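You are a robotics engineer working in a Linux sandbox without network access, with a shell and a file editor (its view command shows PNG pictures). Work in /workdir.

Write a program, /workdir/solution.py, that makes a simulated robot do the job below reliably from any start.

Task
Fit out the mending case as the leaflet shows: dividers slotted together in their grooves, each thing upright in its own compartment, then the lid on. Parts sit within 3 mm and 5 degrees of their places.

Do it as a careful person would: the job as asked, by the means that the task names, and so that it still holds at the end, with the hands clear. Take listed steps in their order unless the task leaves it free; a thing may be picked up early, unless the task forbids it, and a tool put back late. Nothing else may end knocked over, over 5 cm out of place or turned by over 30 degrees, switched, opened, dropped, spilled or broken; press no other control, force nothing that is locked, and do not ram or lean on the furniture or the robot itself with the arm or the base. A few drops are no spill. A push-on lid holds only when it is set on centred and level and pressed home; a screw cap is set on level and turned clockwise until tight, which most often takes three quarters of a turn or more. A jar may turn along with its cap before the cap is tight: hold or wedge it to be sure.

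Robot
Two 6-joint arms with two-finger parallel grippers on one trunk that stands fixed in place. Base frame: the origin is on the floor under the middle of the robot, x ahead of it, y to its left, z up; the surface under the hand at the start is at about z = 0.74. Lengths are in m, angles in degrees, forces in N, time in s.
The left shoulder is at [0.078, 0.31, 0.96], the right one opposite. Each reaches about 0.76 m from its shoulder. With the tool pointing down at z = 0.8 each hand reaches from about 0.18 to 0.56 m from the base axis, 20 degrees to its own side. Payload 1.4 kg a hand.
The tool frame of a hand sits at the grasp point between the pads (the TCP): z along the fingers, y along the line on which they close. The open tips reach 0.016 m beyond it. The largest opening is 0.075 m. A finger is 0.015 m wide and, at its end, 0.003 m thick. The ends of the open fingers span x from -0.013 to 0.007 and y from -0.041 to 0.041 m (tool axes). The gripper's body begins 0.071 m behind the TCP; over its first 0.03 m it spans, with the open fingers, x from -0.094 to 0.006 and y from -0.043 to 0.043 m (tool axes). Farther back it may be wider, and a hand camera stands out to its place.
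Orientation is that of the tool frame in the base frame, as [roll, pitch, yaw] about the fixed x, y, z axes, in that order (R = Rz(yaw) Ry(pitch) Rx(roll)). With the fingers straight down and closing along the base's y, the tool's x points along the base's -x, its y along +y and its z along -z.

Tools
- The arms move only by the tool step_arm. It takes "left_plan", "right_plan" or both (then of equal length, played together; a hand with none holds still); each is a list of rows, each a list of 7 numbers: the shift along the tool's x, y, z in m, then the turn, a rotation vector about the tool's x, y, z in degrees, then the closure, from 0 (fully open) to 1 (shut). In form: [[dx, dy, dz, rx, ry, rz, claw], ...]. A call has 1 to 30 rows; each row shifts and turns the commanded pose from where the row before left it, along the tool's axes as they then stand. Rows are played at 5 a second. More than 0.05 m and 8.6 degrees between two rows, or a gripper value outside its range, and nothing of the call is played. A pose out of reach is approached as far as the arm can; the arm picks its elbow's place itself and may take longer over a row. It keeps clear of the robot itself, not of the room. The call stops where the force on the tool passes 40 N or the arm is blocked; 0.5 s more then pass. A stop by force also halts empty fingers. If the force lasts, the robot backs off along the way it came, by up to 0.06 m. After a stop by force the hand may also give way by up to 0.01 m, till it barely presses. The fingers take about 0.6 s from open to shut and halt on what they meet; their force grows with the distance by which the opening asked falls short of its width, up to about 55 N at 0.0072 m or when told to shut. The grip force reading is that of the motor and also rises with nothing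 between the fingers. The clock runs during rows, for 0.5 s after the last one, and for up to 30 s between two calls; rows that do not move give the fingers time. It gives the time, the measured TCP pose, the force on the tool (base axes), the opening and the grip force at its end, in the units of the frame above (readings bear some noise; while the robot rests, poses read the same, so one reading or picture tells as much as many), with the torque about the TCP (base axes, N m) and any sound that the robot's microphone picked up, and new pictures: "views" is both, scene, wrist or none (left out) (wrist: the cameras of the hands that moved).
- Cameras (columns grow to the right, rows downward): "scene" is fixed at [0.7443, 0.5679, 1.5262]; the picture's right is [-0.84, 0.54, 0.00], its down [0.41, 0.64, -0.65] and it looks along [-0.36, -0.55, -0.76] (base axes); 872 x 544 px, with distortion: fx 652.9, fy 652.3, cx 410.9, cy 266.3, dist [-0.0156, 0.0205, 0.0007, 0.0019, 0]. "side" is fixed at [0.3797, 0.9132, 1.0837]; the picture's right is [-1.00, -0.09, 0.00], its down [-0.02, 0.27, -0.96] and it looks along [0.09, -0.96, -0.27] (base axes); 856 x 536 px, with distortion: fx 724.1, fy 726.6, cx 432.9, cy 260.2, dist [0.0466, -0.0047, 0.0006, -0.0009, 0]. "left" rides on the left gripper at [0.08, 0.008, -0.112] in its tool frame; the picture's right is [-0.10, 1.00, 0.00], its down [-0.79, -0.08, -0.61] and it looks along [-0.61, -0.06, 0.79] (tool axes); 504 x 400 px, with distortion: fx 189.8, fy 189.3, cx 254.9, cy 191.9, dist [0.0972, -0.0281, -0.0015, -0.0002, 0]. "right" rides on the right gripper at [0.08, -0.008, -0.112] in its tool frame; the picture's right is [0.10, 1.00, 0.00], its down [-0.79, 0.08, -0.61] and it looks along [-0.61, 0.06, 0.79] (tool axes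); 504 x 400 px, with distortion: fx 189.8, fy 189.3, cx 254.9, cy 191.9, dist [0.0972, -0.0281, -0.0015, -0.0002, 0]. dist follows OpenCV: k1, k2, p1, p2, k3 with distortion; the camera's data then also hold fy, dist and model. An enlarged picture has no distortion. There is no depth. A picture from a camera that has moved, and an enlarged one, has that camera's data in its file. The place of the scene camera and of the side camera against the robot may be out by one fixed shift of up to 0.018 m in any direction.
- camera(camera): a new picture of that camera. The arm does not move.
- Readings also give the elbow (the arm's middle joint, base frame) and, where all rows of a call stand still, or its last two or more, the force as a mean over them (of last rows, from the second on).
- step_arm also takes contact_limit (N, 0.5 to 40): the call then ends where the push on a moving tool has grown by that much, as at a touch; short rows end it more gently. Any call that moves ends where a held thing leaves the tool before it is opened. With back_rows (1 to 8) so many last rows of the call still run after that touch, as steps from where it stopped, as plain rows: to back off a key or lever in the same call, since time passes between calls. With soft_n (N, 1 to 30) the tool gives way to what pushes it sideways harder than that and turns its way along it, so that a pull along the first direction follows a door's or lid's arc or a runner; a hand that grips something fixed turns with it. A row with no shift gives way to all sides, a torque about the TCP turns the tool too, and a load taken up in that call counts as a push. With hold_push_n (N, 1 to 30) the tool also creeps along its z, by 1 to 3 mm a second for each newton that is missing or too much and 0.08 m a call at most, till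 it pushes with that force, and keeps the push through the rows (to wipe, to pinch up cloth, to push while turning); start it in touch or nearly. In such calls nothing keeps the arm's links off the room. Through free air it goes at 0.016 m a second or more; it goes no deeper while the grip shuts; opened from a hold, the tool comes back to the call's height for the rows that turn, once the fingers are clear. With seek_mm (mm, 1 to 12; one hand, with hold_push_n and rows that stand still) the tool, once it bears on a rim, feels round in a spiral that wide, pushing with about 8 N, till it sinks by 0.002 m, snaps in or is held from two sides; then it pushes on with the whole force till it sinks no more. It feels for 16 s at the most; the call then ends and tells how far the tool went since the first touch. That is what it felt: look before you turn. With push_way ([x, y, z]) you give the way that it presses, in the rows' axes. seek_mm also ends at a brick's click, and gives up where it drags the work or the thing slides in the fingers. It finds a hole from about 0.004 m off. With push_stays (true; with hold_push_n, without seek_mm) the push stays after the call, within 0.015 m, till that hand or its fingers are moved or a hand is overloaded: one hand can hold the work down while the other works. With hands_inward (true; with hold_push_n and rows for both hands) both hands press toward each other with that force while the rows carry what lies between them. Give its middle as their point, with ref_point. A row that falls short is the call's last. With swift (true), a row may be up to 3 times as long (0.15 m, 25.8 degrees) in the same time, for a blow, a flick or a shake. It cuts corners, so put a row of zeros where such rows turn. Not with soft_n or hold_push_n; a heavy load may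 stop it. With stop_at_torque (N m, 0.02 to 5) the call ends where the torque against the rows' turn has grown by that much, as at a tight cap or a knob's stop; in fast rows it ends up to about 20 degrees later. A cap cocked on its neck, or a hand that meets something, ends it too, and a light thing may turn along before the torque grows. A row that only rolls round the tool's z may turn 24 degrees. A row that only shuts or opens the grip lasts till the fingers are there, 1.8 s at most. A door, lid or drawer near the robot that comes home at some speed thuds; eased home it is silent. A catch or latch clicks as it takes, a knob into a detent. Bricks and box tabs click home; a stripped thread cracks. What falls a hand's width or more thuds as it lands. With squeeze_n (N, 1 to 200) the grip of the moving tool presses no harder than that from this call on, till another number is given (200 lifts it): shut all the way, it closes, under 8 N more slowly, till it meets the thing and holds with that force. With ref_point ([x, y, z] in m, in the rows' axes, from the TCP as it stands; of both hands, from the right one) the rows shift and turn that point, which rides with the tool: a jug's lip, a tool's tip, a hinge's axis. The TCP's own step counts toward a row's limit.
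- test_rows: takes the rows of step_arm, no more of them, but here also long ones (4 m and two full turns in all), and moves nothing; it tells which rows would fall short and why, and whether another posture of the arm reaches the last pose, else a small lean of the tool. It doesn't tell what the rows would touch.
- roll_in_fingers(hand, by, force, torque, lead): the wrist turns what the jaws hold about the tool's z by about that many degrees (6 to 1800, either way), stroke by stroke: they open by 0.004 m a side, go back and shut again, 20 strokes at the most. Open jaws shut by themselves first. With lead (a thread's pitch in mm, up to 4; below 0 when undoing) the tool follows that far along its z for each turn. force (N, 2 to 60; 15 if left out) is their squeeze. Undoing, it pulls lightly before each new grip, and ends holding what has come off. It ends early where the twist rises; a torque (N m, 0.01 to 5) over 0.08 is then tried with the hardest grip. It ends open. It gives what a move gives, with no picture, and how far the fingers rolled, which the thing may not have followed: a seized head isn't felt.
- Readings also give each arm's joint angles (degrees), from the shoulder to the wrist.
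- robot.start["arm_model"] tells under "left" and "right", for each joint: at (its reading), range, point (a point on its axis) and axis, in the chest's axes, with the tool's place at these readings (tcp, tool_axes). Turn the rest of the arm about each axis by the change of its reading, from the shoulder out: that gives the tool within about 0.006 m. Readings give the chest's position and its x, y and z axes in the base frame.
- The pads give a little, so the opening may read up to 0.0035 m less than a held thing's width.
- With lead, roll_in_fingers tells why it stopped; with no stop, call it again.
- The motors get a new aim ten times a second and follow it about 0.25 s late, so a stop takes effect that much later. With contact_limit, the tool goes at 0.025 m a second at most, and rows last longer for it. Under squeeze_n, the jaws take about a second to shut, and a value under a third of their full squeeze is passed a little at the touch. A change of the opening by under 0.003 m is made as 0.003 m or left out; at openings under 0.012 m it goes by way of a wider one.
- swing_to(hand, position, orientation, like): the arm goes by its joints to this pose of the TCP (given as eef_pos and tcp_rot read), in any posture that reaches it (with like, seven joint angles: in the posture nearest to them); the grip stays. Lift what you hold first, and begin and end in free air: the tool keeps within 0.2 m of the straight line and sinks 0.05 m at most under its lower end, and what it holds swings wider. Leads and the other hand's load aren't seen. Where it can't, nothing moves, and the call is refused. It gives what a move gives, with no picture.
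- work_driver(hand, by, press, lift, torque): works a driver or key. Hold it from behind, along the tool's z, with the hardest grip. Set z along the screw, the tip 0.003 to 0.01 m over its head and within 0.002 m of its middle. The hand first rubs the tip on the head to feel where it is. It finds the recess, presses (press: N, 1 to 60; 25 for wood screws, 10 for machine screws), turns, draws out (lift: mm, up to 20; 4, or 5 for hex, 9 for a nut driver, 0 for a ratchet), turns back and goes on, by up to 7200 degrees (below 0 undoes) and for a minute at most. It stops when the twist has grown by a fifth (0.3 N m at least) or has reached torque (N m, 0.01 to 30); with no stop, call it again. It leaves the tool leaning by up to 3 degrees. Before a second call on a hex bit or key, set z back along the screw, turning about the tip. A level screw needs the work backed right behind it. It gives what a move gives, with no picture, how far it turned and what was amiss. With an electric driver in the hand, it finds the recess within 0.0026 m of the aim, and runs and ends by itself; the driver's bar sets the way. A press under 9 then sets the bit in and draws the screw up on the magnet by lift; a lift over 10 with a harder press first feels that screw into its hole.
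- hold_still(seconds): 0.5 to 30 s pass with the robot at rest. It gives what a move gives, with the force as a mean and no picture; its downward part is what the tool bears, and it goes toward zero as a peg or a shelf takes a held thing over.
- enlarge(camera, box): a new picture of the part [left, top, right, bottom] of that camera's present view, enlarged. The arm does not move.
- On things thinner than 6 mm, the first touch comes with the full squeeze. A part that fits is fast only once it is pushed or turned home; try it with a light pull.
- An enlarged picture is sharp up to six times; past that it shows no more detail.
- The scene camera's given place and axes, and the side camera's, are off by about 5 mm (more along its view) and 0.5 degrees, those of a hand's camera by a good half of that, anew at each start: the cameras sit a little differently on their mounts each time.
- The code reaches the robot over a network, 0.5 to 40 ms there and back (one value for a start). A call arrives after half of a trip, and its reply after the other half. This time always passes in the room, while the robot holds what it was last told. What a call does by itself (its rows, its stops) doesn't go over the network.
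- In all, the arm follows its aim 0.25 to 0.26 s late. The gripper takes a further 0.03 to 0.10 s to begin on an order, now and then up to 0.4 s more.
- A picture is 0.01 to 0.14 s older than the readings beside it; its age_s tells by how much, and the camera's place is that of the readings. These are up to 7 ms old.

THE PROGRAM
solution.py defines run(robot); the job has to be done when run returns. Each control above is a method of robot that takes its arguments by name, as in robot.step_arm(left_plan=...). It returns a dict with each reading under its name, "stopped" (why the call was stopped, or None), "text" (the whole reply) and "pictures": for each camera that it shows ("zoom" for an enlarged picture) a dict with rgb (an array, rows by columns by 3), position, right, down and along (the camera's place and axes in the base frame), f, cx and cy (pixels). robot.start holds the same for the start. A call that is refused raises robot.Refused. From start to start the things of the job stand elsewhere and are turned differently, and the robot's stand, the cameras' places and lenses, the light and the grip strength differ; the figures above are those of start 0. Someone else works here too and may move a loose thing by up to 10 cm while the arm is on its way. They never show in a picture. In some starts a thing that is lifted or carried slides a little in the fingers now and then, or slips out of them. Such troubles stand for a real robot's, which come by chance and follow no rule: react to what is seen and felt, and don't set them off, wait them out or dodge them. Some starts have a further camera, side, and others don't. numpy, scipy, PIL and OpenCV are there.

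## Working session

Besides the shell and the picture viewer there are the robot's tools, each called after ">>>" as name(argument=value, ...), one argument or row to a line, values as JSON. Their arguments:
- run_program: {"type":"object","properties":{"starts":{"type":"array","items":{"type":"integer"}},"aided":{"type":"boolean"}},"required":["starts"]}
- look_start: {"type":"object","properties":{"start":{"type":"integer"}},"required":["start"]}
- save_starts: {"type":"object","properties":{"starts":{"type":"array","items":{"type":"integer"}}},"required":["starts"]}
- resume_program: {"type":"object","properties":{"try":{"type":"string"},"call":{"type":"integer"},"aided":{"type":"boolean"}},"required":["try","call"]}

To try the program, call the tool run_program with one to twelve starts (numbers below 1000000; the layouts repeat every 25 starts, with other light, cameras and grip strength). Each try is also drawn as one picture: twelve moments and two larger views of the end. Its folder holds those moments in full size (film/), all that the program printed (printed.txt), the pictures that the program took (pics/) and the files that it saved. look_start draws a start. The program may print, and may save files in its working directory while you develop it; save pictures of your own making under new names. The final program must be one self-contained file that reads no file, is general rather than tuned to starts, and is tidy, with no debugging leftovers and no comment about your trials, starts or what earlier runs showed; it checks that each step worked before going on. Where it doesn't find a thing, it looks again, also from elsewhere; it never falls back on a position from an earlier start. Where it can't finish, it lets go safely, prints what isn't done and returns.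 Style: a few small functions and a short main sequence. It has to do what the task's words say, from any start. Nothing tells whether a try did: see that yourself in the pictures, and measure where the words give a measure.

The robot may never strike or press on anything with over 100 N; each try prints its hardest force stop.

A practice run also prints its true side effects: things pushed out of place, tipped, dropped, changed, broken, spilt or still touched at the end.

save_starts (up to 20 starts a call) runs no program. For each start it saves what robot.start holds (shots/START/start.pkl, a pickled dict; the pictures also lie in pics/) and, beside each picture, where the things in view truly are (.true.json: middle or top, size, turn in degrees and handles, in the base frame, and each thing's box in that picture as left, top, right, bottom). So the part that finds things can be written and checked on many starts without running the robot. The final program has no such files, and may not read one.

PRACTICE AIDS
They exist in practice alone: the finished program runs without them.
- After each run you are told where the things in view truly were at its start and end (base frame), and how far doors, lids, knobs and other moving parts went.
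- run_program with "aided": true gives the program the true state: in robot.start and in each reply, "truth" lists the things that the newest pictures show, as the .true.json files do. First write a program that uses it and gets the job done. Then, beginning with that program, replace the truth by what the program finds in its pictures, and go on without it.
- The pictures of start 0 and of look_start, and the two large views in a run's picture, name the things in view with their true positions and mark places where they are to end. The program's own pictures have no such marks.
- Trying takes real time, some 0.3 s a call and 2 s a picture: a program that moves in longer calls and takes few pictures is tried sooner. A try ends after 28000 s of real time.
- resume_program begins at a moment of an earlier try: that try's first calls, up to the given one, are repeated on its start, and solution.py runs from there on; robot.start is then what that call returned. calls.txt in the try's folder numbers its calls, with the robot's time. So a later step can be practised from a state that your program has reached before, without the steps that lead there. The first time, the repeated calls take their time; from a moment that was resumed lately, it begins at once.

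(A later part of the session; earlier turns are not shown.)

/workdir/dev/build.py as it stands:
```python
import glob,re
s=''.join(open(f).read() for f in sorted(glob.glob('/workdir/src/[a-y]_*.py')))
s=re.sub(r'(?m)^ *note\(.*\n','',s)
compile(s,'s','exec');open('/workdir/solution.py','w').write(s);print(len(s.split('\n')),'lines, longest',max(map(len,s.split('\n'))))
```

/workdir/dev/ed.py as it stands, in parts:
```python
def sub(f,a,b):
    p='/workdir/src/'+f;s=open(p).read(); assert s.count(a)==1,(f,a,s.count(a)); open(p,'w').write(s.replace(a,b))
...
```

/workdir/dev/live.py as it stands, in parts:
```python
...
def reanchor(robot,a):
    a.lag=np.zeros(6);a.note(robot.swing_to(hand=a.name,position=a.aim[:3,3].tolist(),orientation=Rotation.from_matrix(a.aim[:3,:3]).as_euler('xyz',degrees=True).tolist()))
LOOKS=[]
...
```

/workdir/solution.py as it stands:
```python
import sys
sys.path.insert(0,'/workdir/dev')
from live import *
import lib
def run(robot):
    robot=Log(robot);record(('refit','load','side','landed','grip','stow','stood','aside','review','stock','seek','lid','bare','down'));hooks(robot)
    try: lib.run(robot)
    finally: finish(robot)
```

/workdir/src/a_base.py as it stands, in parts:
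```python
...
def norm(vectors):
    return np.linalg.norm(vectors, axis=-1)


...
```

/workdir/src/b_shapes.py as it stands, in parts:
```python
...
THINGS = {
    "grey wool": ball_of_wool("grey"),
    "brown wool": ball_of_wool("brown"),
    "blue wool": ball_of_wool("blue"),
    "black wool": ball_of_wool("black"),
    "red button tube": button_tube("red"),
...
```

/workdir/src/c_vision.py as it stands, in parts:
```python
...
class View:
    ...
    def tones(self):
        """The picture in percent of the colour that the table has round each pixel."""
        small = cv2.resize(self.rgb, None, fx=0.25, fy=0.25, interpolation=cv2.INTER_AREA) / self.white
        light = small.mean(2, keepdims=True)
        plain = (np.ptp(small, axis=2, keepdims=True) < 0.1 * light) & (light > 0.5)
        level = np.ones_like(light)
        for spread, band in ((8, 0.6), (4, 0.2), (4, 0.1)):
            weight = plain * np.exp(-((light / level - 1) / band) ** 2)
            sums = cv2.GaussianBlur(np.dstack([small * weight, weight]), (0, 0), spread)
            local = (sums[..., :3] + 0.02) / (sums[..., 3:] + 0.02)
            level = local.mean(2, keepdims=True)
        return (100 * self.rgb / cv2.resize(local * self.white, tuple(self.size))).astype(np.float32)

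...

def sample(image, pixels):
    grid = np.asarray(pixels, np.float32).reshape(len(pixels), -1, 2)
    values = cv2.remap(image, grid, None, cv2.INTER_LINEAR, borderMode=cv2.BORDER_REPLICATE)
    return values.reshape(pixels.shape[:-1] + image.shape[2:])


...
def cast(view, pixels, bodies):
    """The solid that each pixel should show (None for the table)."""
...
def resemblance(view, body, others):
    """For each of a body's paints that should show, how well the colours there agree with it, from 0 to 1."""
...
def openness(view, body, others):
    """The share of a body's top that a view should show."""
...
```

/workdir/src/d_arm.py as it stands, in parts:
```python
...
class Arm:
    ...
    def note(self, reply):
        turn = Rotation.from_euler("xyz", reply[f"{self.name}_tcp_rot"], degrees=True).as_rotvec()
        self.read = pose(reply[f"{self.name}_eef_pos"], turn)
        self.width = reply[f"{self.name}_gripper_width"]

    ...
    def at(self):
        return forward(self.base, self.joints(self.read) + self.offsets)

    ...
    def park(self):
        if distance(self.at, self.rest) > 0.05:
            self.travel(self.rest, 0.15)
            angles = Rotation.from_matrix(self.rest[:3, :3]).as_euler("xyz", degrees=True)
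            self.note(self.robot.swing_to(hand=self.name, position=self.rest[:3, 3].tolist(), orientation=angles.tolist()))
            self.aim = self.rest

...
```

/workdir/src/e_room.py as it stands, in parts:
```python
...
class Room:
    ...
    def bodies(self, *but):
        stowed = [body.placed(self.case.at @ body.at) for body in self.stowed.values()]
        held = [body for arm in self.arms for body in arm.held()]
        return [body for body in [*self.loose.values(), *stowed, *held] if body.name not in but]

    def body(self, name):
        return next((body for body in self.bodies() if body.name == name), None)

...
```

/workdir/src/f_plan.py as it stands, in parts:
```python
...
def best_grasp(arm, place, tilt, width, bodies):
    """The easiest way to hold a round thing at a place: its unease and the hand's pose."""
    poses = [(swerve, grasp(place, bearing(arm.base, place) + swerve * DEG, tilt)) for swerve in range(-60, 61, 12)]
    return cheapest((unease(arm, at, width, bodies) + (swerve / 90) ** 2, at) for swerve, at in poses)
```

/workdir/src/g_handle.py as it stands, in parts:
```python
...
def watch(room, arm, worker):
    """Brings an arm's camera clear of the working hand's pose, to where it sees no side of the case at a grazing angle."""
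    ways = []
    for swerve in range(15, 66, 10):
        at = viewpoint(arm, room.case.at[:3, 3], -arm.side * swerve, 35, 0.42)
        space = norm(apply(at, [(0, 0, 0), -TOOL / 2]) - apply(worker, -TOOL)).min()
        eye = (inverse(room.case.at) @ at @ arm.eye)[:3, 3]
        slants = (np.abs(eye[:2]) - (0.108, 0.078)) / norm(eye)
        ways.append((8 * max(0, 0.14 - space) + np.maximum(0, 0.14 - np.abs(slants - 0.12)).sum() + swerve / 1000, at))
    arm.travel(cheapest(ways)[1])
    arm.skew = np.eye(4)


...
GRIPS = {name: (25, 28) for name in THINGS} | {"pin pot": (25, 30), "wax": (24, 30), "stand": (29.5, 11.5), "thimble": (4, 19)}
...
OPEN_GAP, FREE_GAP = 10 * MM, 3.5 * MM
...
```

View /workdir/view/m.png

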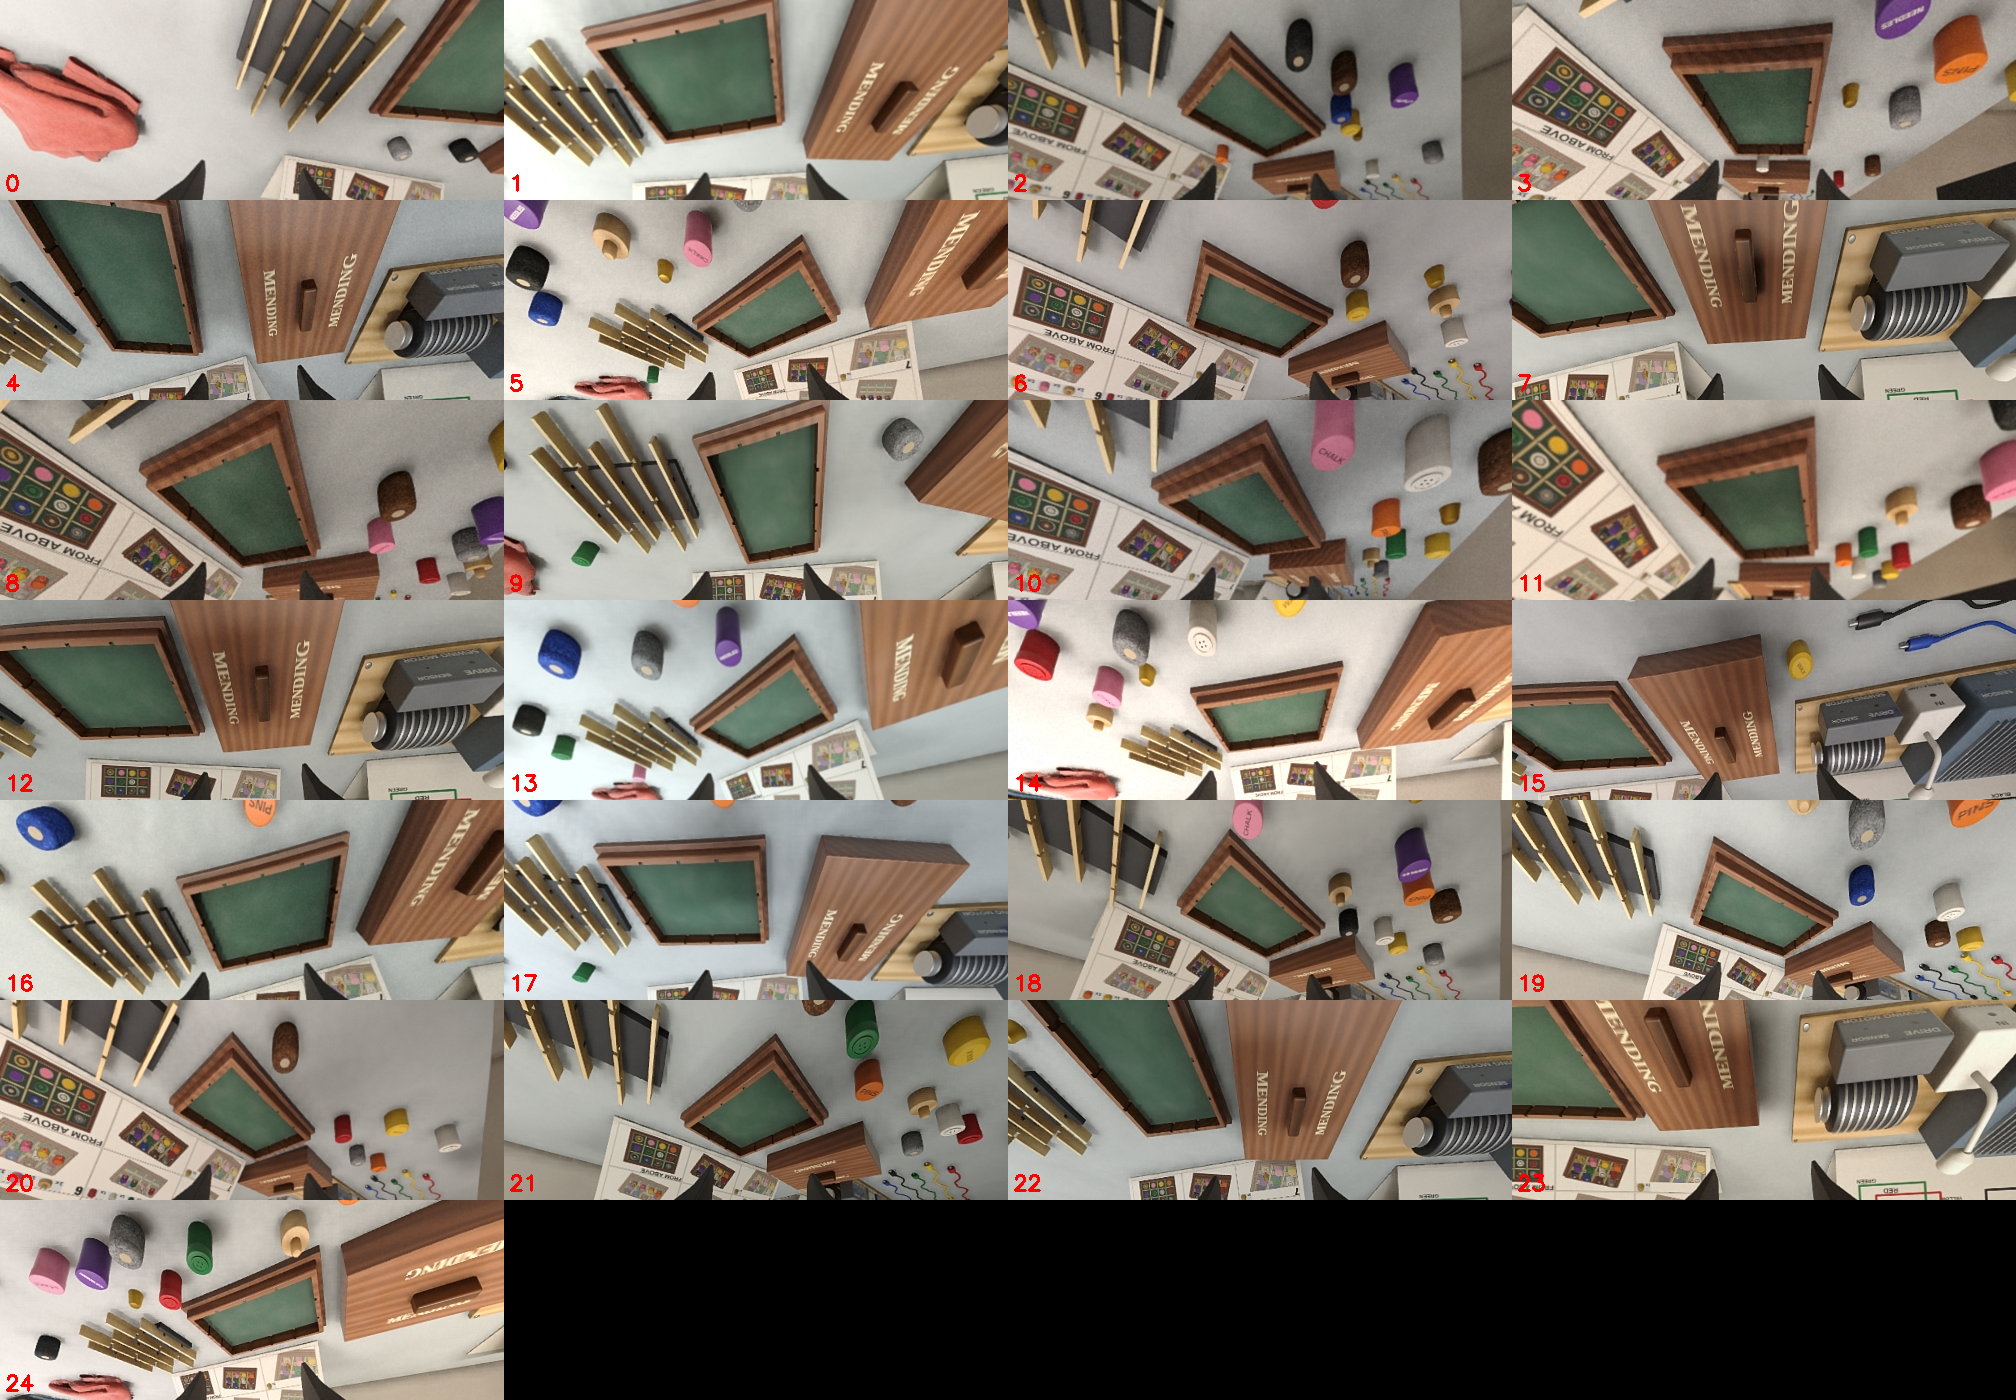

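```bash
cd /workdir && python3 dev/build.py && awk 'length>120 {print FILENAME": "FNR": "length": "$0}' solution.py; python3 -m pyflakes solution.py 2>&1 | head; grep -n "note(" solution.py; cat dev/moves.py; cat dev/ed.py; cat dev/lib.py | head -30
```

```text
1676 lines, longest 135
solution.py: 116: 126:         edge, part = np.divmod(np.interp(np.arange(0.5, shares.sum()), np.append(0, shares.cumsum()), range(len(way) + 1)), 1)
solution.py: 371: 122:     hits = cast(view, probes, [body, *others, *([view.hand] if view.hand and body.name != 'hand' else [])]).reshape(4, -1)
solution.py: 481: 124:     tops = {key: cv2.resize(fine, None, fx=0.25, fy=0.25, interpolation=cv2.INTER_AREA) / 255 for key, fine in tops.items()}
solution.py: 541: 121:     merits = np.array([openness(view, body, others) ** 2 / norm(view.at[:3, 3] - body.at[:3, 3]) ** 2 for view in views])
solution.py: 548: 126:         sureness.append(found * statistics.median_low(resemblance(views[i], fitted, others)) * merits[i] / merits[best].sum())
solution.py: 742: 123:             self.note(self.robot.swing_to(hand=self.name, position=self.rest[:3, 3].tolist(), orientation=angles.tolist()))
solution.py: 1075: 123:     """Brings an arm's camera clear of the working hand's pose, to where it sees no side of the case at a grazing angle."""
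solution.py: 1157: 127: GRIPS = {name: (25, 28) for name in THINGS} | {"pin pot": (25, 30), "wax": (24, 30), "stand": (29.5, 11.5), "thimble": (4, 19)}
solution.py: 1169: 135:                        for spot, gap in ((room.body(name).at[:3, 3], OPEN_GAP if name in room.loose else FREE_GAP), (place, FREE_GAP)))
solution.py: 1323: 123:         cost += min((4 * np.exp(-spare / (10 * MM)) + extra for spare, extra in spares if spare > 10 * MM), default=np.inf)
python3.13: No module named pyflakes
636:        self.note(robot.start)
644:    def note(self, reply):
688:            self.note(reply)
742:            self.note(self.robot.swing_to(hand=self.name, position=self.rest[:3, 3].tolist(), orientation=angles.tolist()))
# lists changes of true places that happened with no hand near, and all stops and sounds
from live import *
from wrap import loadlog
for run in sys.argv[1:]:
    L=loadlog('runs/'+run);last={};out=[]
    for i,(n,k,r) in enumerate(L):
        if r.get('stopped') or 'heard' in r.get('text','') or 'out of reach' in r.get('text',''): out.append(f"{i}:"+' '.join(l[:110] for l in r['text'].split('\n') if 'heard' in l or 'reach' in l or 'stopped' in l))
        for t in r.get('truth',[]) or []:
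            if 'divider' in t['name']: continue
            p=np.array(t['centre']);o=last.get(t['name'])
            if o is not None and norm(p-o[0])>.005:
                near=min((norm(np.array(x[2][a+'_eef_pos'])-o[0]) for x in L[o[1]:i+1] if 'left_eef_pos' in x[2] for a in('left','right')),default=1)
                if near>(.15 if 'mend' in t['name'] else .05) and o[0][2]<.77 or t['tilt']>8: out.append(f"{o[1]}-{i}:{t['name'][:9]} {((p-o[0])*1000).round().astype(int).tolist()} tilt {t['tilt']} hand {near:.2f} t={L[i][2].get('t')}")
            last[t['name']]=p,i
    print(run,*out,sep='\n   ')
def sub(f,a,b):
    p='/workdir/src/'+f;s=open(p).read(); assert s.count(a)==1,(f,a,s.count(a)); open(p,'w').write(s.replace(a,b))
def cut(f,a,b,new):
    p='/workdir/src/'+f;s=open(p).read();i=s.index(a);j=s.index(b,i) if b else len(s);open(p,'w').write(s[:i]+new+s[j:])
import sys,glob,pickle,os
__name__=__name__
sys.path.insert(0,'/workdir/dev')
for _f in sorted(glob.glob('/workdir/src/[a-y]_*.py')): exec(compile(open(_f).read(),_f,'exec'),globals())
from common import start,truth,loadpic
from mont import mont
np.set_printoptions(precision=2,suppress=True,linewidth=220)
def draw(view,bodies,others=(),k=1,gain=None,reach=None):
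    g=gain or 190/view.white.mean()
    im=np.clip(view.rgb[:,:,::-1]*g,0,255).astype(np.uint8).copy()
    if k!=1: im=cv2.resize(im,None,fx=k,fy=k,interpolation=cv2.INTER_CUBIC)
    P=lambda u:(int(((u[0]+.5)*k-.5)*16),int(((u[1]+.5)*k-.5)*16))
    for b in bodies:
        rest=[o for o in [*bodies,*others] if o is not b]
        o=outline(view,b,rest)
        if o is None: continue
        for u in o[1]: cv2.circle(im,P(u),14,(255,255,0),-1,cv2.LINE_AA,4)
        if reach:
            m=edge_marks(view,b,rest,reach*MM)
            for u,w in zip(m[2],m[4]):
                if w>0.2: cv2.circle(im,P(u),12,(0,0,255),-1,cv2.LINE_AA,4)
    return im
def crop(view,body,others=(),size=0.035,px=120,reach=None,more=()):
    P=apply(body.at,np.mean([s.middle for s in body.solids],0));u=view.pixels(P[None])[0];h=size*view.focal[0]/norm(P-view.at[:3,3]);k=px/2/h
    M=np.array([[k,0,px/2-k*u[0]],[0,k,px/2-k*u[1]]]);im=cv2.warpAffine(np.clip(view.tones[:,:,::-1]*1.7,0,255).astype(np.uint8),M,(px,px),flags=cv2.INTER_CUBIC)
    for b in [body,*more]:
        rest=[o for o in [body,*more,*others] if o is not b];o=outline(view,b,rest)
        if o is None: continue
        for q in o[1]@M[:,:2].T+M[:,2]: cv2.circle(im,tuple((q*16).astype(int)),14,(255,255,0),-1,cv2.LINE_AA,4)
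        if reach:
```

```bash
cd /workdir && dev/py dev/moves.py $(cd runs; ls -d 03[3456]_start*) 2>&1 | cut -c1-200; grep -h -E "Setback|TROUBLE" runs/03[3456]_start*/printed.txt | sort | uniq -c
```

```text
033_start110
033_start111
033_start112
033_start113
   582-583:grey darn [7, -5, 0] tilt 0 hand 0.11 t=1107.4
   582-583:brown dar [6, -5, 0] tilt 0 hand 0.08 t=1107.4
   582-583:blue darn [6, -5, 0] tilt 0 hand 0.07 t=1107.4
   582-583:black dar [5, -5, 0] tilt 0 hand 0.09 t=1107.4
   582-583:red butto [7, -4, 0] tilt 0 hand 0.10 t=1107.4
   582-583:white but [6, -4, 0] tilt 0 hand 0.07 t=1107.4
   582-583:green but [6, -4, 0] tilt 0 hand 0.06 t=1107.4
   582-583:purple ne [5, -4, 0] tilt 0 hand 0.08 t=1107.4
   582-583:orange pi [6, -4, 0] tilt 0 hand 0.11 t=1107.4
   582-583:yellow be [7, -4, 0] tilt 0 hand 0.08 t=1107.4
   584-585:grey darn [8, -5, 0] tilt 0 hand 0.11 t=1111.3
   584-585:brown dar [9, -5, 0] tilt 0 hand 0.08 t=1111.3
   584-585:blue darn [9, -5, 0] tilt 0 hand 0.08 t=1111.3
   584-585:black dar [10, -5, 0] tilt 0 hand 0.09 t=1111.3
   584-585:red butto [8, -6, 0] tilt 0 hand 0.10 t=1111.3
   584-585:white but [9, -6, 0] tilt 0 hand 0.07 t=1111.3
   584-585:green but [9, -6, 0] tilt 0 hand 0.06 t=1111.3
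   584-585:purple ne [10, -6, 0] tilt 0 hand 0.08 t=1111.3
   584-585:orange pi [8, -6, 0] tilt 0 hand 0.12 t=1111.3
   584-585:yellow be [8, -6, 0] tilt 0 hand 0.09 t=1111.3
033_start115
033_start116
   371-372:black dar [208, 260, 49] tilt 2 hand 0.05 t=651.9
034_start110
034_start112
034_start117
034_start118
034_start119
034_start120
035_start100
   362-363:green but [4, 7, 0] tilt 0 hand 0.08 t=674.1
   363-364:green but [37, 68, 0] tilt 0 hand 0.07 t=675.1
035_start101
035_start102
035_start103
   279:left hand out of reach, approached as far as the arm can: row 9 (row 9: the arm would meet the robot's body; s
   461-462:grey darn [-8, 3, 33] tilt 3 hand 0.10 t=880.0
   461-462:brown dar [-8, 3, 32] tilt 3 hand 0.09 t=880.0
   461-462:blue darn [-8, 3, 31] tilt 3 hand 0.10 t=880.0
   461-462:black dar [-7, 4, 30] tilt 3 hand 0.13 t=880.0
   461-462:red butto [-9, 2, 35] tilt 3 hand 0.07 t=880.0
   461-462:green but [-7, 3, 33] tilt 3 hand 0.07 t=880.0
   461-462:purple ne [-7, 3, 32] tilt 3 hand 0.11 t=880.0
   464-465:mending c [40, 273, 81] tilt 9 hand 0.06 t=886.1
   464-465:grey darn [-31, 255, 77] tilt 9 hand 0.10 t=886.1
   464-465:brown dar [-3, 284, 79] tilt 9 hand 0.09 t=886.1
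   464-465:blue darn [24, 314, 80] tilt 9 hand 0.11 t=886.1
   464-465:black dar [51, 344, 81] tilt 9 hand 0.14 t=886.1
   464-465:red butto [-3, 230, 79] tilt 9 hand 0.07 t=886.1
   464-465:white but [24, 259, 80] tilt 9 hand 0.05 t=886.1
   464-465:green but [54, 290, 82] tilt 9 hand 0.07 t=886.1
   464-465:purple ne [80, 320, 83] tilt 9 hand 0.11 t=886.1
   464-465:orange pi [26, 205, 81] tilt 9 hand 0.05 t=886.1
   464-465:yellow be [52, 234, 82] tilt 10 hand 0.02 t=886.1
   466-467:mending c [143, -83, 3] tilt 16 hand 0.15 t=889.7
   466-467:grey darn [143, -84, -14] tilt 16 hand 0.24 t=889.7
   466-467:brown dar [141, -83, -2] tilt 16 hand 0.20 t=889.7
   466-467:blue darn [140, -82, 10] tilt 16 hand 0.17 t=889.7
   466-467:black dar [139, -81, 23] tilt 16 hand 0.14 t=889.7
   466-467:red butto [142, -83, -16] tilt 16 hand 0.22 t=889.7
   466-467:white but [140, -83, -4] tilt 16 hand 0.17 t=889.7
   466-467:green but [138, -82, 9] tilt 16 hand 0.13 t=889.7
   466-467:purple ne [137, -81, 22] tilt 16 hand 0.10 t=889.7
   466-467:orange pi [142, -84, -17] tilt 16 hand 0.20 t=889.7
   466-467:yellow be [140, -83, -6] tilt 17 hand 0.16 t=889.7
   468-469:mending c [-171, -174, -9] tilt 12 hand 0.29 t=893.8
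   468-469:grey darn [-172, -175, 8] tilt 12 hand 0.31 t=893.8
   468-469:brown dar [-170, -175, -5] tilt 12 hand 0.32 t=893.8
   468-469:blue darn [-169, -174, -20] tilt 12 hand 0.34 t=893.8
   468-469:black dar [-167, -174, -34] tilt 12 hand 0.37 t=893.8
   468-469:red butto [-169, -175, 12] tilt 12 hand 0.27 t=893.8
   468-469:white but [-168, -175, -1] tilt 12 hand 0.28 t=893.8
   468-469:green but [-166, -175, -16] tilt 12 hand 0.30 t=893.8
   468-469:purple ne [-164, -174, -31] tilt 12 hand 0.33 t=893.8
   468-469:orange pi [-168, -175, 15] tilt 12 hand 0.23 t=893.8
   468-469:yellow be [-167, -174, 2] tilt 12 hand 0.24 t=893.8
   471:heard: thud, thud
   470-471:grey darn [11, -78, -135] tilt 43 hand 0.17 t=896.8
   470-471:blue darn [16, -61, -130] tilt 43 hand 0.10 t=896.8
   470-471:green but [24, -65, -139] tilt 39 hand 0.07 t=896.8
   656-657:grey darn [-6, 3, 39] tilt 47 hand 0.02 t=1385.0
   658-659:grey darn [2, -2, -39] tilt 46 hand 0.02 t=1388.2
   816-817:grey darn [2, -4, 39] tilt 49 hand 0.02 t=1759.2
   818-819:grey darn [0, 2, -37] tilt 50 hand 0.02 t=1762.2
   835:stopped in row 6 (left hand): the held thing left the tool; the commanded pose is now the measured one
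035_start104
035_start109
035_start114
035_start121
   742:stopped in row 9 (left hand): the held thing left the tool; the commanded pose is now the measured one
   805-806:black dar [1, -4, 6] tilt 52 hand 0.14 t=1675.8
035_start122
035_start123
035_start124
036_start103
036_start105
036_start106
036_start107
036_start108
036_start113
   57-58:purple ne [-18, -70, 0] tilt 0 hand 0.07 t=144.5
036_start121
      8 Setback: something has been moved.
      6 Setback: the case cannot be brought within reach.
      1 Setback: the case is not where it was.
      2 Setback: the fingers missed the blue wool.
      2 Setback: the fingers missed the grey wool.
      1 Setback: the green button tube is not where it was.
      1 Setback: the left arm was stopped: out of reach.
      1 Setback: the left arm was stopped: stopped in row 9 (left hand): the held thing left the tool; the commanded pose is now the measured one.
      3 Setback: the lid does not go home.
      5 Setback: the lid does not go in.
      1 Setback: the lid has not stayed on.
      2 Setback: the lid is not where it was.
      1 Setback: the needle case is not where it was.
      1 TROUBLE draw_case look 17
      1 TROUBLE draw_case look 21
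      1 TROUBLE draw_case look 22
      1 TROUBLE draw_case look 24
      1 TROUBLE draw_case look 25
      1 TROUBLE draw_case look 33
      1 TROUBLE draw_case look 41
      1 TROUBLE draw_case look 49
      1 TROUBLE draw_case look 57
      1 TROUBLE recentre blue wool look 238
      1 TROUBLE recentre blue wool look 295
      1 TROUBLE recentre grey wool look 200
      1 TROUBLE recentre grey wool look 264
      1 TROUBLE shut lid look 168
      1 TROUBLE shut lid look 172
      2 TROUBLE shut lid look 182
      1 TROUBLE shut lid look 186
      1 TROUBLE shut lid look 191
      1 TROUBLE shut lid look 200
      1 TROUBLE shut lid look 203
      1 TROUBLE shut lid look 231
      1 TROUBLE shut lid look 238
      1 TROUBLE shut lid look 258
      1 TROUBLE shut lid look 264
      1 TROUBLE shut lid look 295
      1 TROUBLE shut lid look 307
      1 TROUBLE shut lid look 360
      1 TROUBLE shut lid look 408
      1 TROUBLE slot_in first long divider look 32
      1 TROUBLE slot_in first short divider look 39
      1 TROUBLE slot_in second long divider look 53
      1 TROUBLE slot_in second short divider look 84
      1 TROUBLE slot_in third short divider look 107
      1 TROUBLE stow brown wool look 93
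      1 TROUBLE stow green button tube look 129
      1 TROUBLE stow grey wool look 87
      1 TROUBLE stow wax look 146
```

```bash
cd /workdir && cp -r src /tmp/src_036 && python3 - <<'EOF'
import sys; sys.path.insert(0,'dev')
from ed import *
sub('b_shapes.py','''        edge, part = np.divmod(np.interp(np.arange(0.5, shares.sum()), np.append(0, shares.cumsum()), range(len(way) + 1)), 1)
''','''        along = np.interp(np.arange(0.5, shares.sum()), np.append(0, shares.cumsum()), range(len(way) + 1))
        edge, part = np.divmod(along, 1)
''')
sub('c_vision.py','''    hits = cast(view, probes, [body, *others, *([view.hand] if view.hand and body.name != 'hand' else [])]).reshape(4, -1)
''','''    hits = cast(view, probes, [body, *others, *([] if body.name == "hand" else [view.hand])]).reshape(4, -1)
''')
sub('c_vision.py','''    tops = {key: cv2.resize(fine, None, fx=0.25, fy=0.25, interpolation=cv2.INTER_AREA) / 255 for key, fine in tops.items()}
''','''    tops = {key: quartered(fine) / 255 for key, fine in tops.items()}
''')
sub('c_vision.py','''        small = cv2.resize(self.rgb, None, fx=0.25, fy=0.25, interpolation=cv2.INTER_AREA) / self.white
''','''        small = quartered(self.rgb) / self.white
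''')
sub('c_vision.py','''def sample(image, pixels):
''','''def quartered(image):
    return cv2.resize(image, None, fx=0.25, fy=0.25, interpolation=cv2.INTER_AREA)


def sample(image, pixels):
''')
sub('c_vision.py','''    merits = np.array([openness(view, body, others) ** 2 / norm(view.at[:3, 3] - body.at[:3, 3]) ** 2 for view in views])
''','''    merits = np.array([openness(view, body, others) / norm(view.at[:3, 3] - body.at[:3, 3]) for view in views]) ** 2
''')
sub('c_vision.py','''        sureness.append(found * statistics.median_low(resemblance(views[i], fitted, others)) * merits[i] / merits[best].sum())
''','''        alike = statistics.median_low(resemblance(views[i], fitted, others))
        sureness.append(found * alike * merits[i] / merits[best].sum())
''')
sub('d_arm.py','''            angles = Rotation.from_matrix(self.rest[:3, :3]).as_euler("xyz", degrees=True)
            self.note(self.robot.swing_to(hand=self.name, position=self.rest[:3, 3].tolist(), orientation=angles.tolist()))
''','''            place, angles = self.rest[:3, 3], Rotation.from_matrix(self.rest[:3, :3]).as_euler("xyz", degrees=True)
            self.take_in(self.robot.swing_to(hand=self.name, position=place.tolist(), orientation=angles.tolist()))
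''')
sub('d_arm.py','self.note(robot.start)','self.take_in(robot.start)')
sub('d_arm.py','def note(self, reply):','def take_in(self, reply):')
sub('d_arm.py','self.note(reply)','self.take_in(reply)')
sub('g_handle.py','''    """Brings an arm's camera clear of the working hand's pose, to where it sees no side of the case at a grazing angle."""
''','''    """Brings an arm's camera to where it is clear of the working hand and sees no side of the case edge-on."""
''')
sub('g_handle.py','''GRIPS = {name: (25, 28) for name in THINGS} | {"pin pot": (25, 30), "wax": (24, 30), "stand": (29.5, 11.5), "thimble": (4, 19)}
''','''GRIPS = dict.fromkeys(THINGS, (25, 28))
GRIPS.update({"pin pot": (25, 30), "wax": (24, 30), "stand": (29.5, 11.5), "thimble": (4, 19)})
''')
sub('g_handle.py','''    ways = []
    for arm, tilt in itertools.product([arm for arm in room.arms if not arm.load], np.arange(0, 51, 5) * DEG):
        first, last = (best_grasp(arm, spot + (0, 0, height), tilt, width + 2 * gap, room.bodies(name))
                       for spot, gap in ((room.body(name).at[:3, 3], OPEN_GAP if name in room.loose else FREE_GAP), (place, FREE_GAP)))
''','''    ends = (room.body(name).at[:3, 3], OPEN_GAP if name in room.loose else FREE_GAP), (place, FREE_GAP)
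    ways = []
    for arm, tilt in itertools.product([arm for arm in room.arms if not arm.load], np.arange(0, 51, 5) * DEG):
        first, last = (best_grasp(arm, spot + (0, 0, height), tilt, width + 2 * gap, room.bodies(name))
                       for spot, gap in ends)
''')
sub('h_case.py','''        cost += min((4 * np.exp(-spare / (10 * MM)) + extra for spare, extra in spares if spare > 10 * MM), default=np.inf)
''','''        cost += min(4 * np.exp(-spare / (10 * MM)) + extra if spare > 10 * MM else np.inf for spare, extra in spares)
''')
EOF
sed -i 's/a\.note(robot/a.take_in(robot/' dev/live.py
grep -n "View(" src/*.py; python3 dev/build.py && awk 'length>120' solution.py; python3 - <<'EOF'
import ast,re
s=open('/workdir/solution.py').read();t=ast.parse(s)
names=[n.name for n in ast.walk(t) if isinstance(n,(ast.FunctionDef,ast.ClassDef))]
for n in t.body:
    if isinstance(n,ast.Assign): names+=[x.id for x in ast.walk(n.targets[0]) if isinstance(x,ast.Name)]
print([n for n in names if len(re.findall(r'\b'+n+r'\b',s))<2])
EOF
```

```text
src/d_arm.py:79:        self.camera = View(robot.start["pictures"][name])
src/d_arm.py:194:        return self.orient(View(picture, self.joints(self.read), gripper(round(self.width / MM)), self.white))
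1684 lines, longest 120
['run']
```

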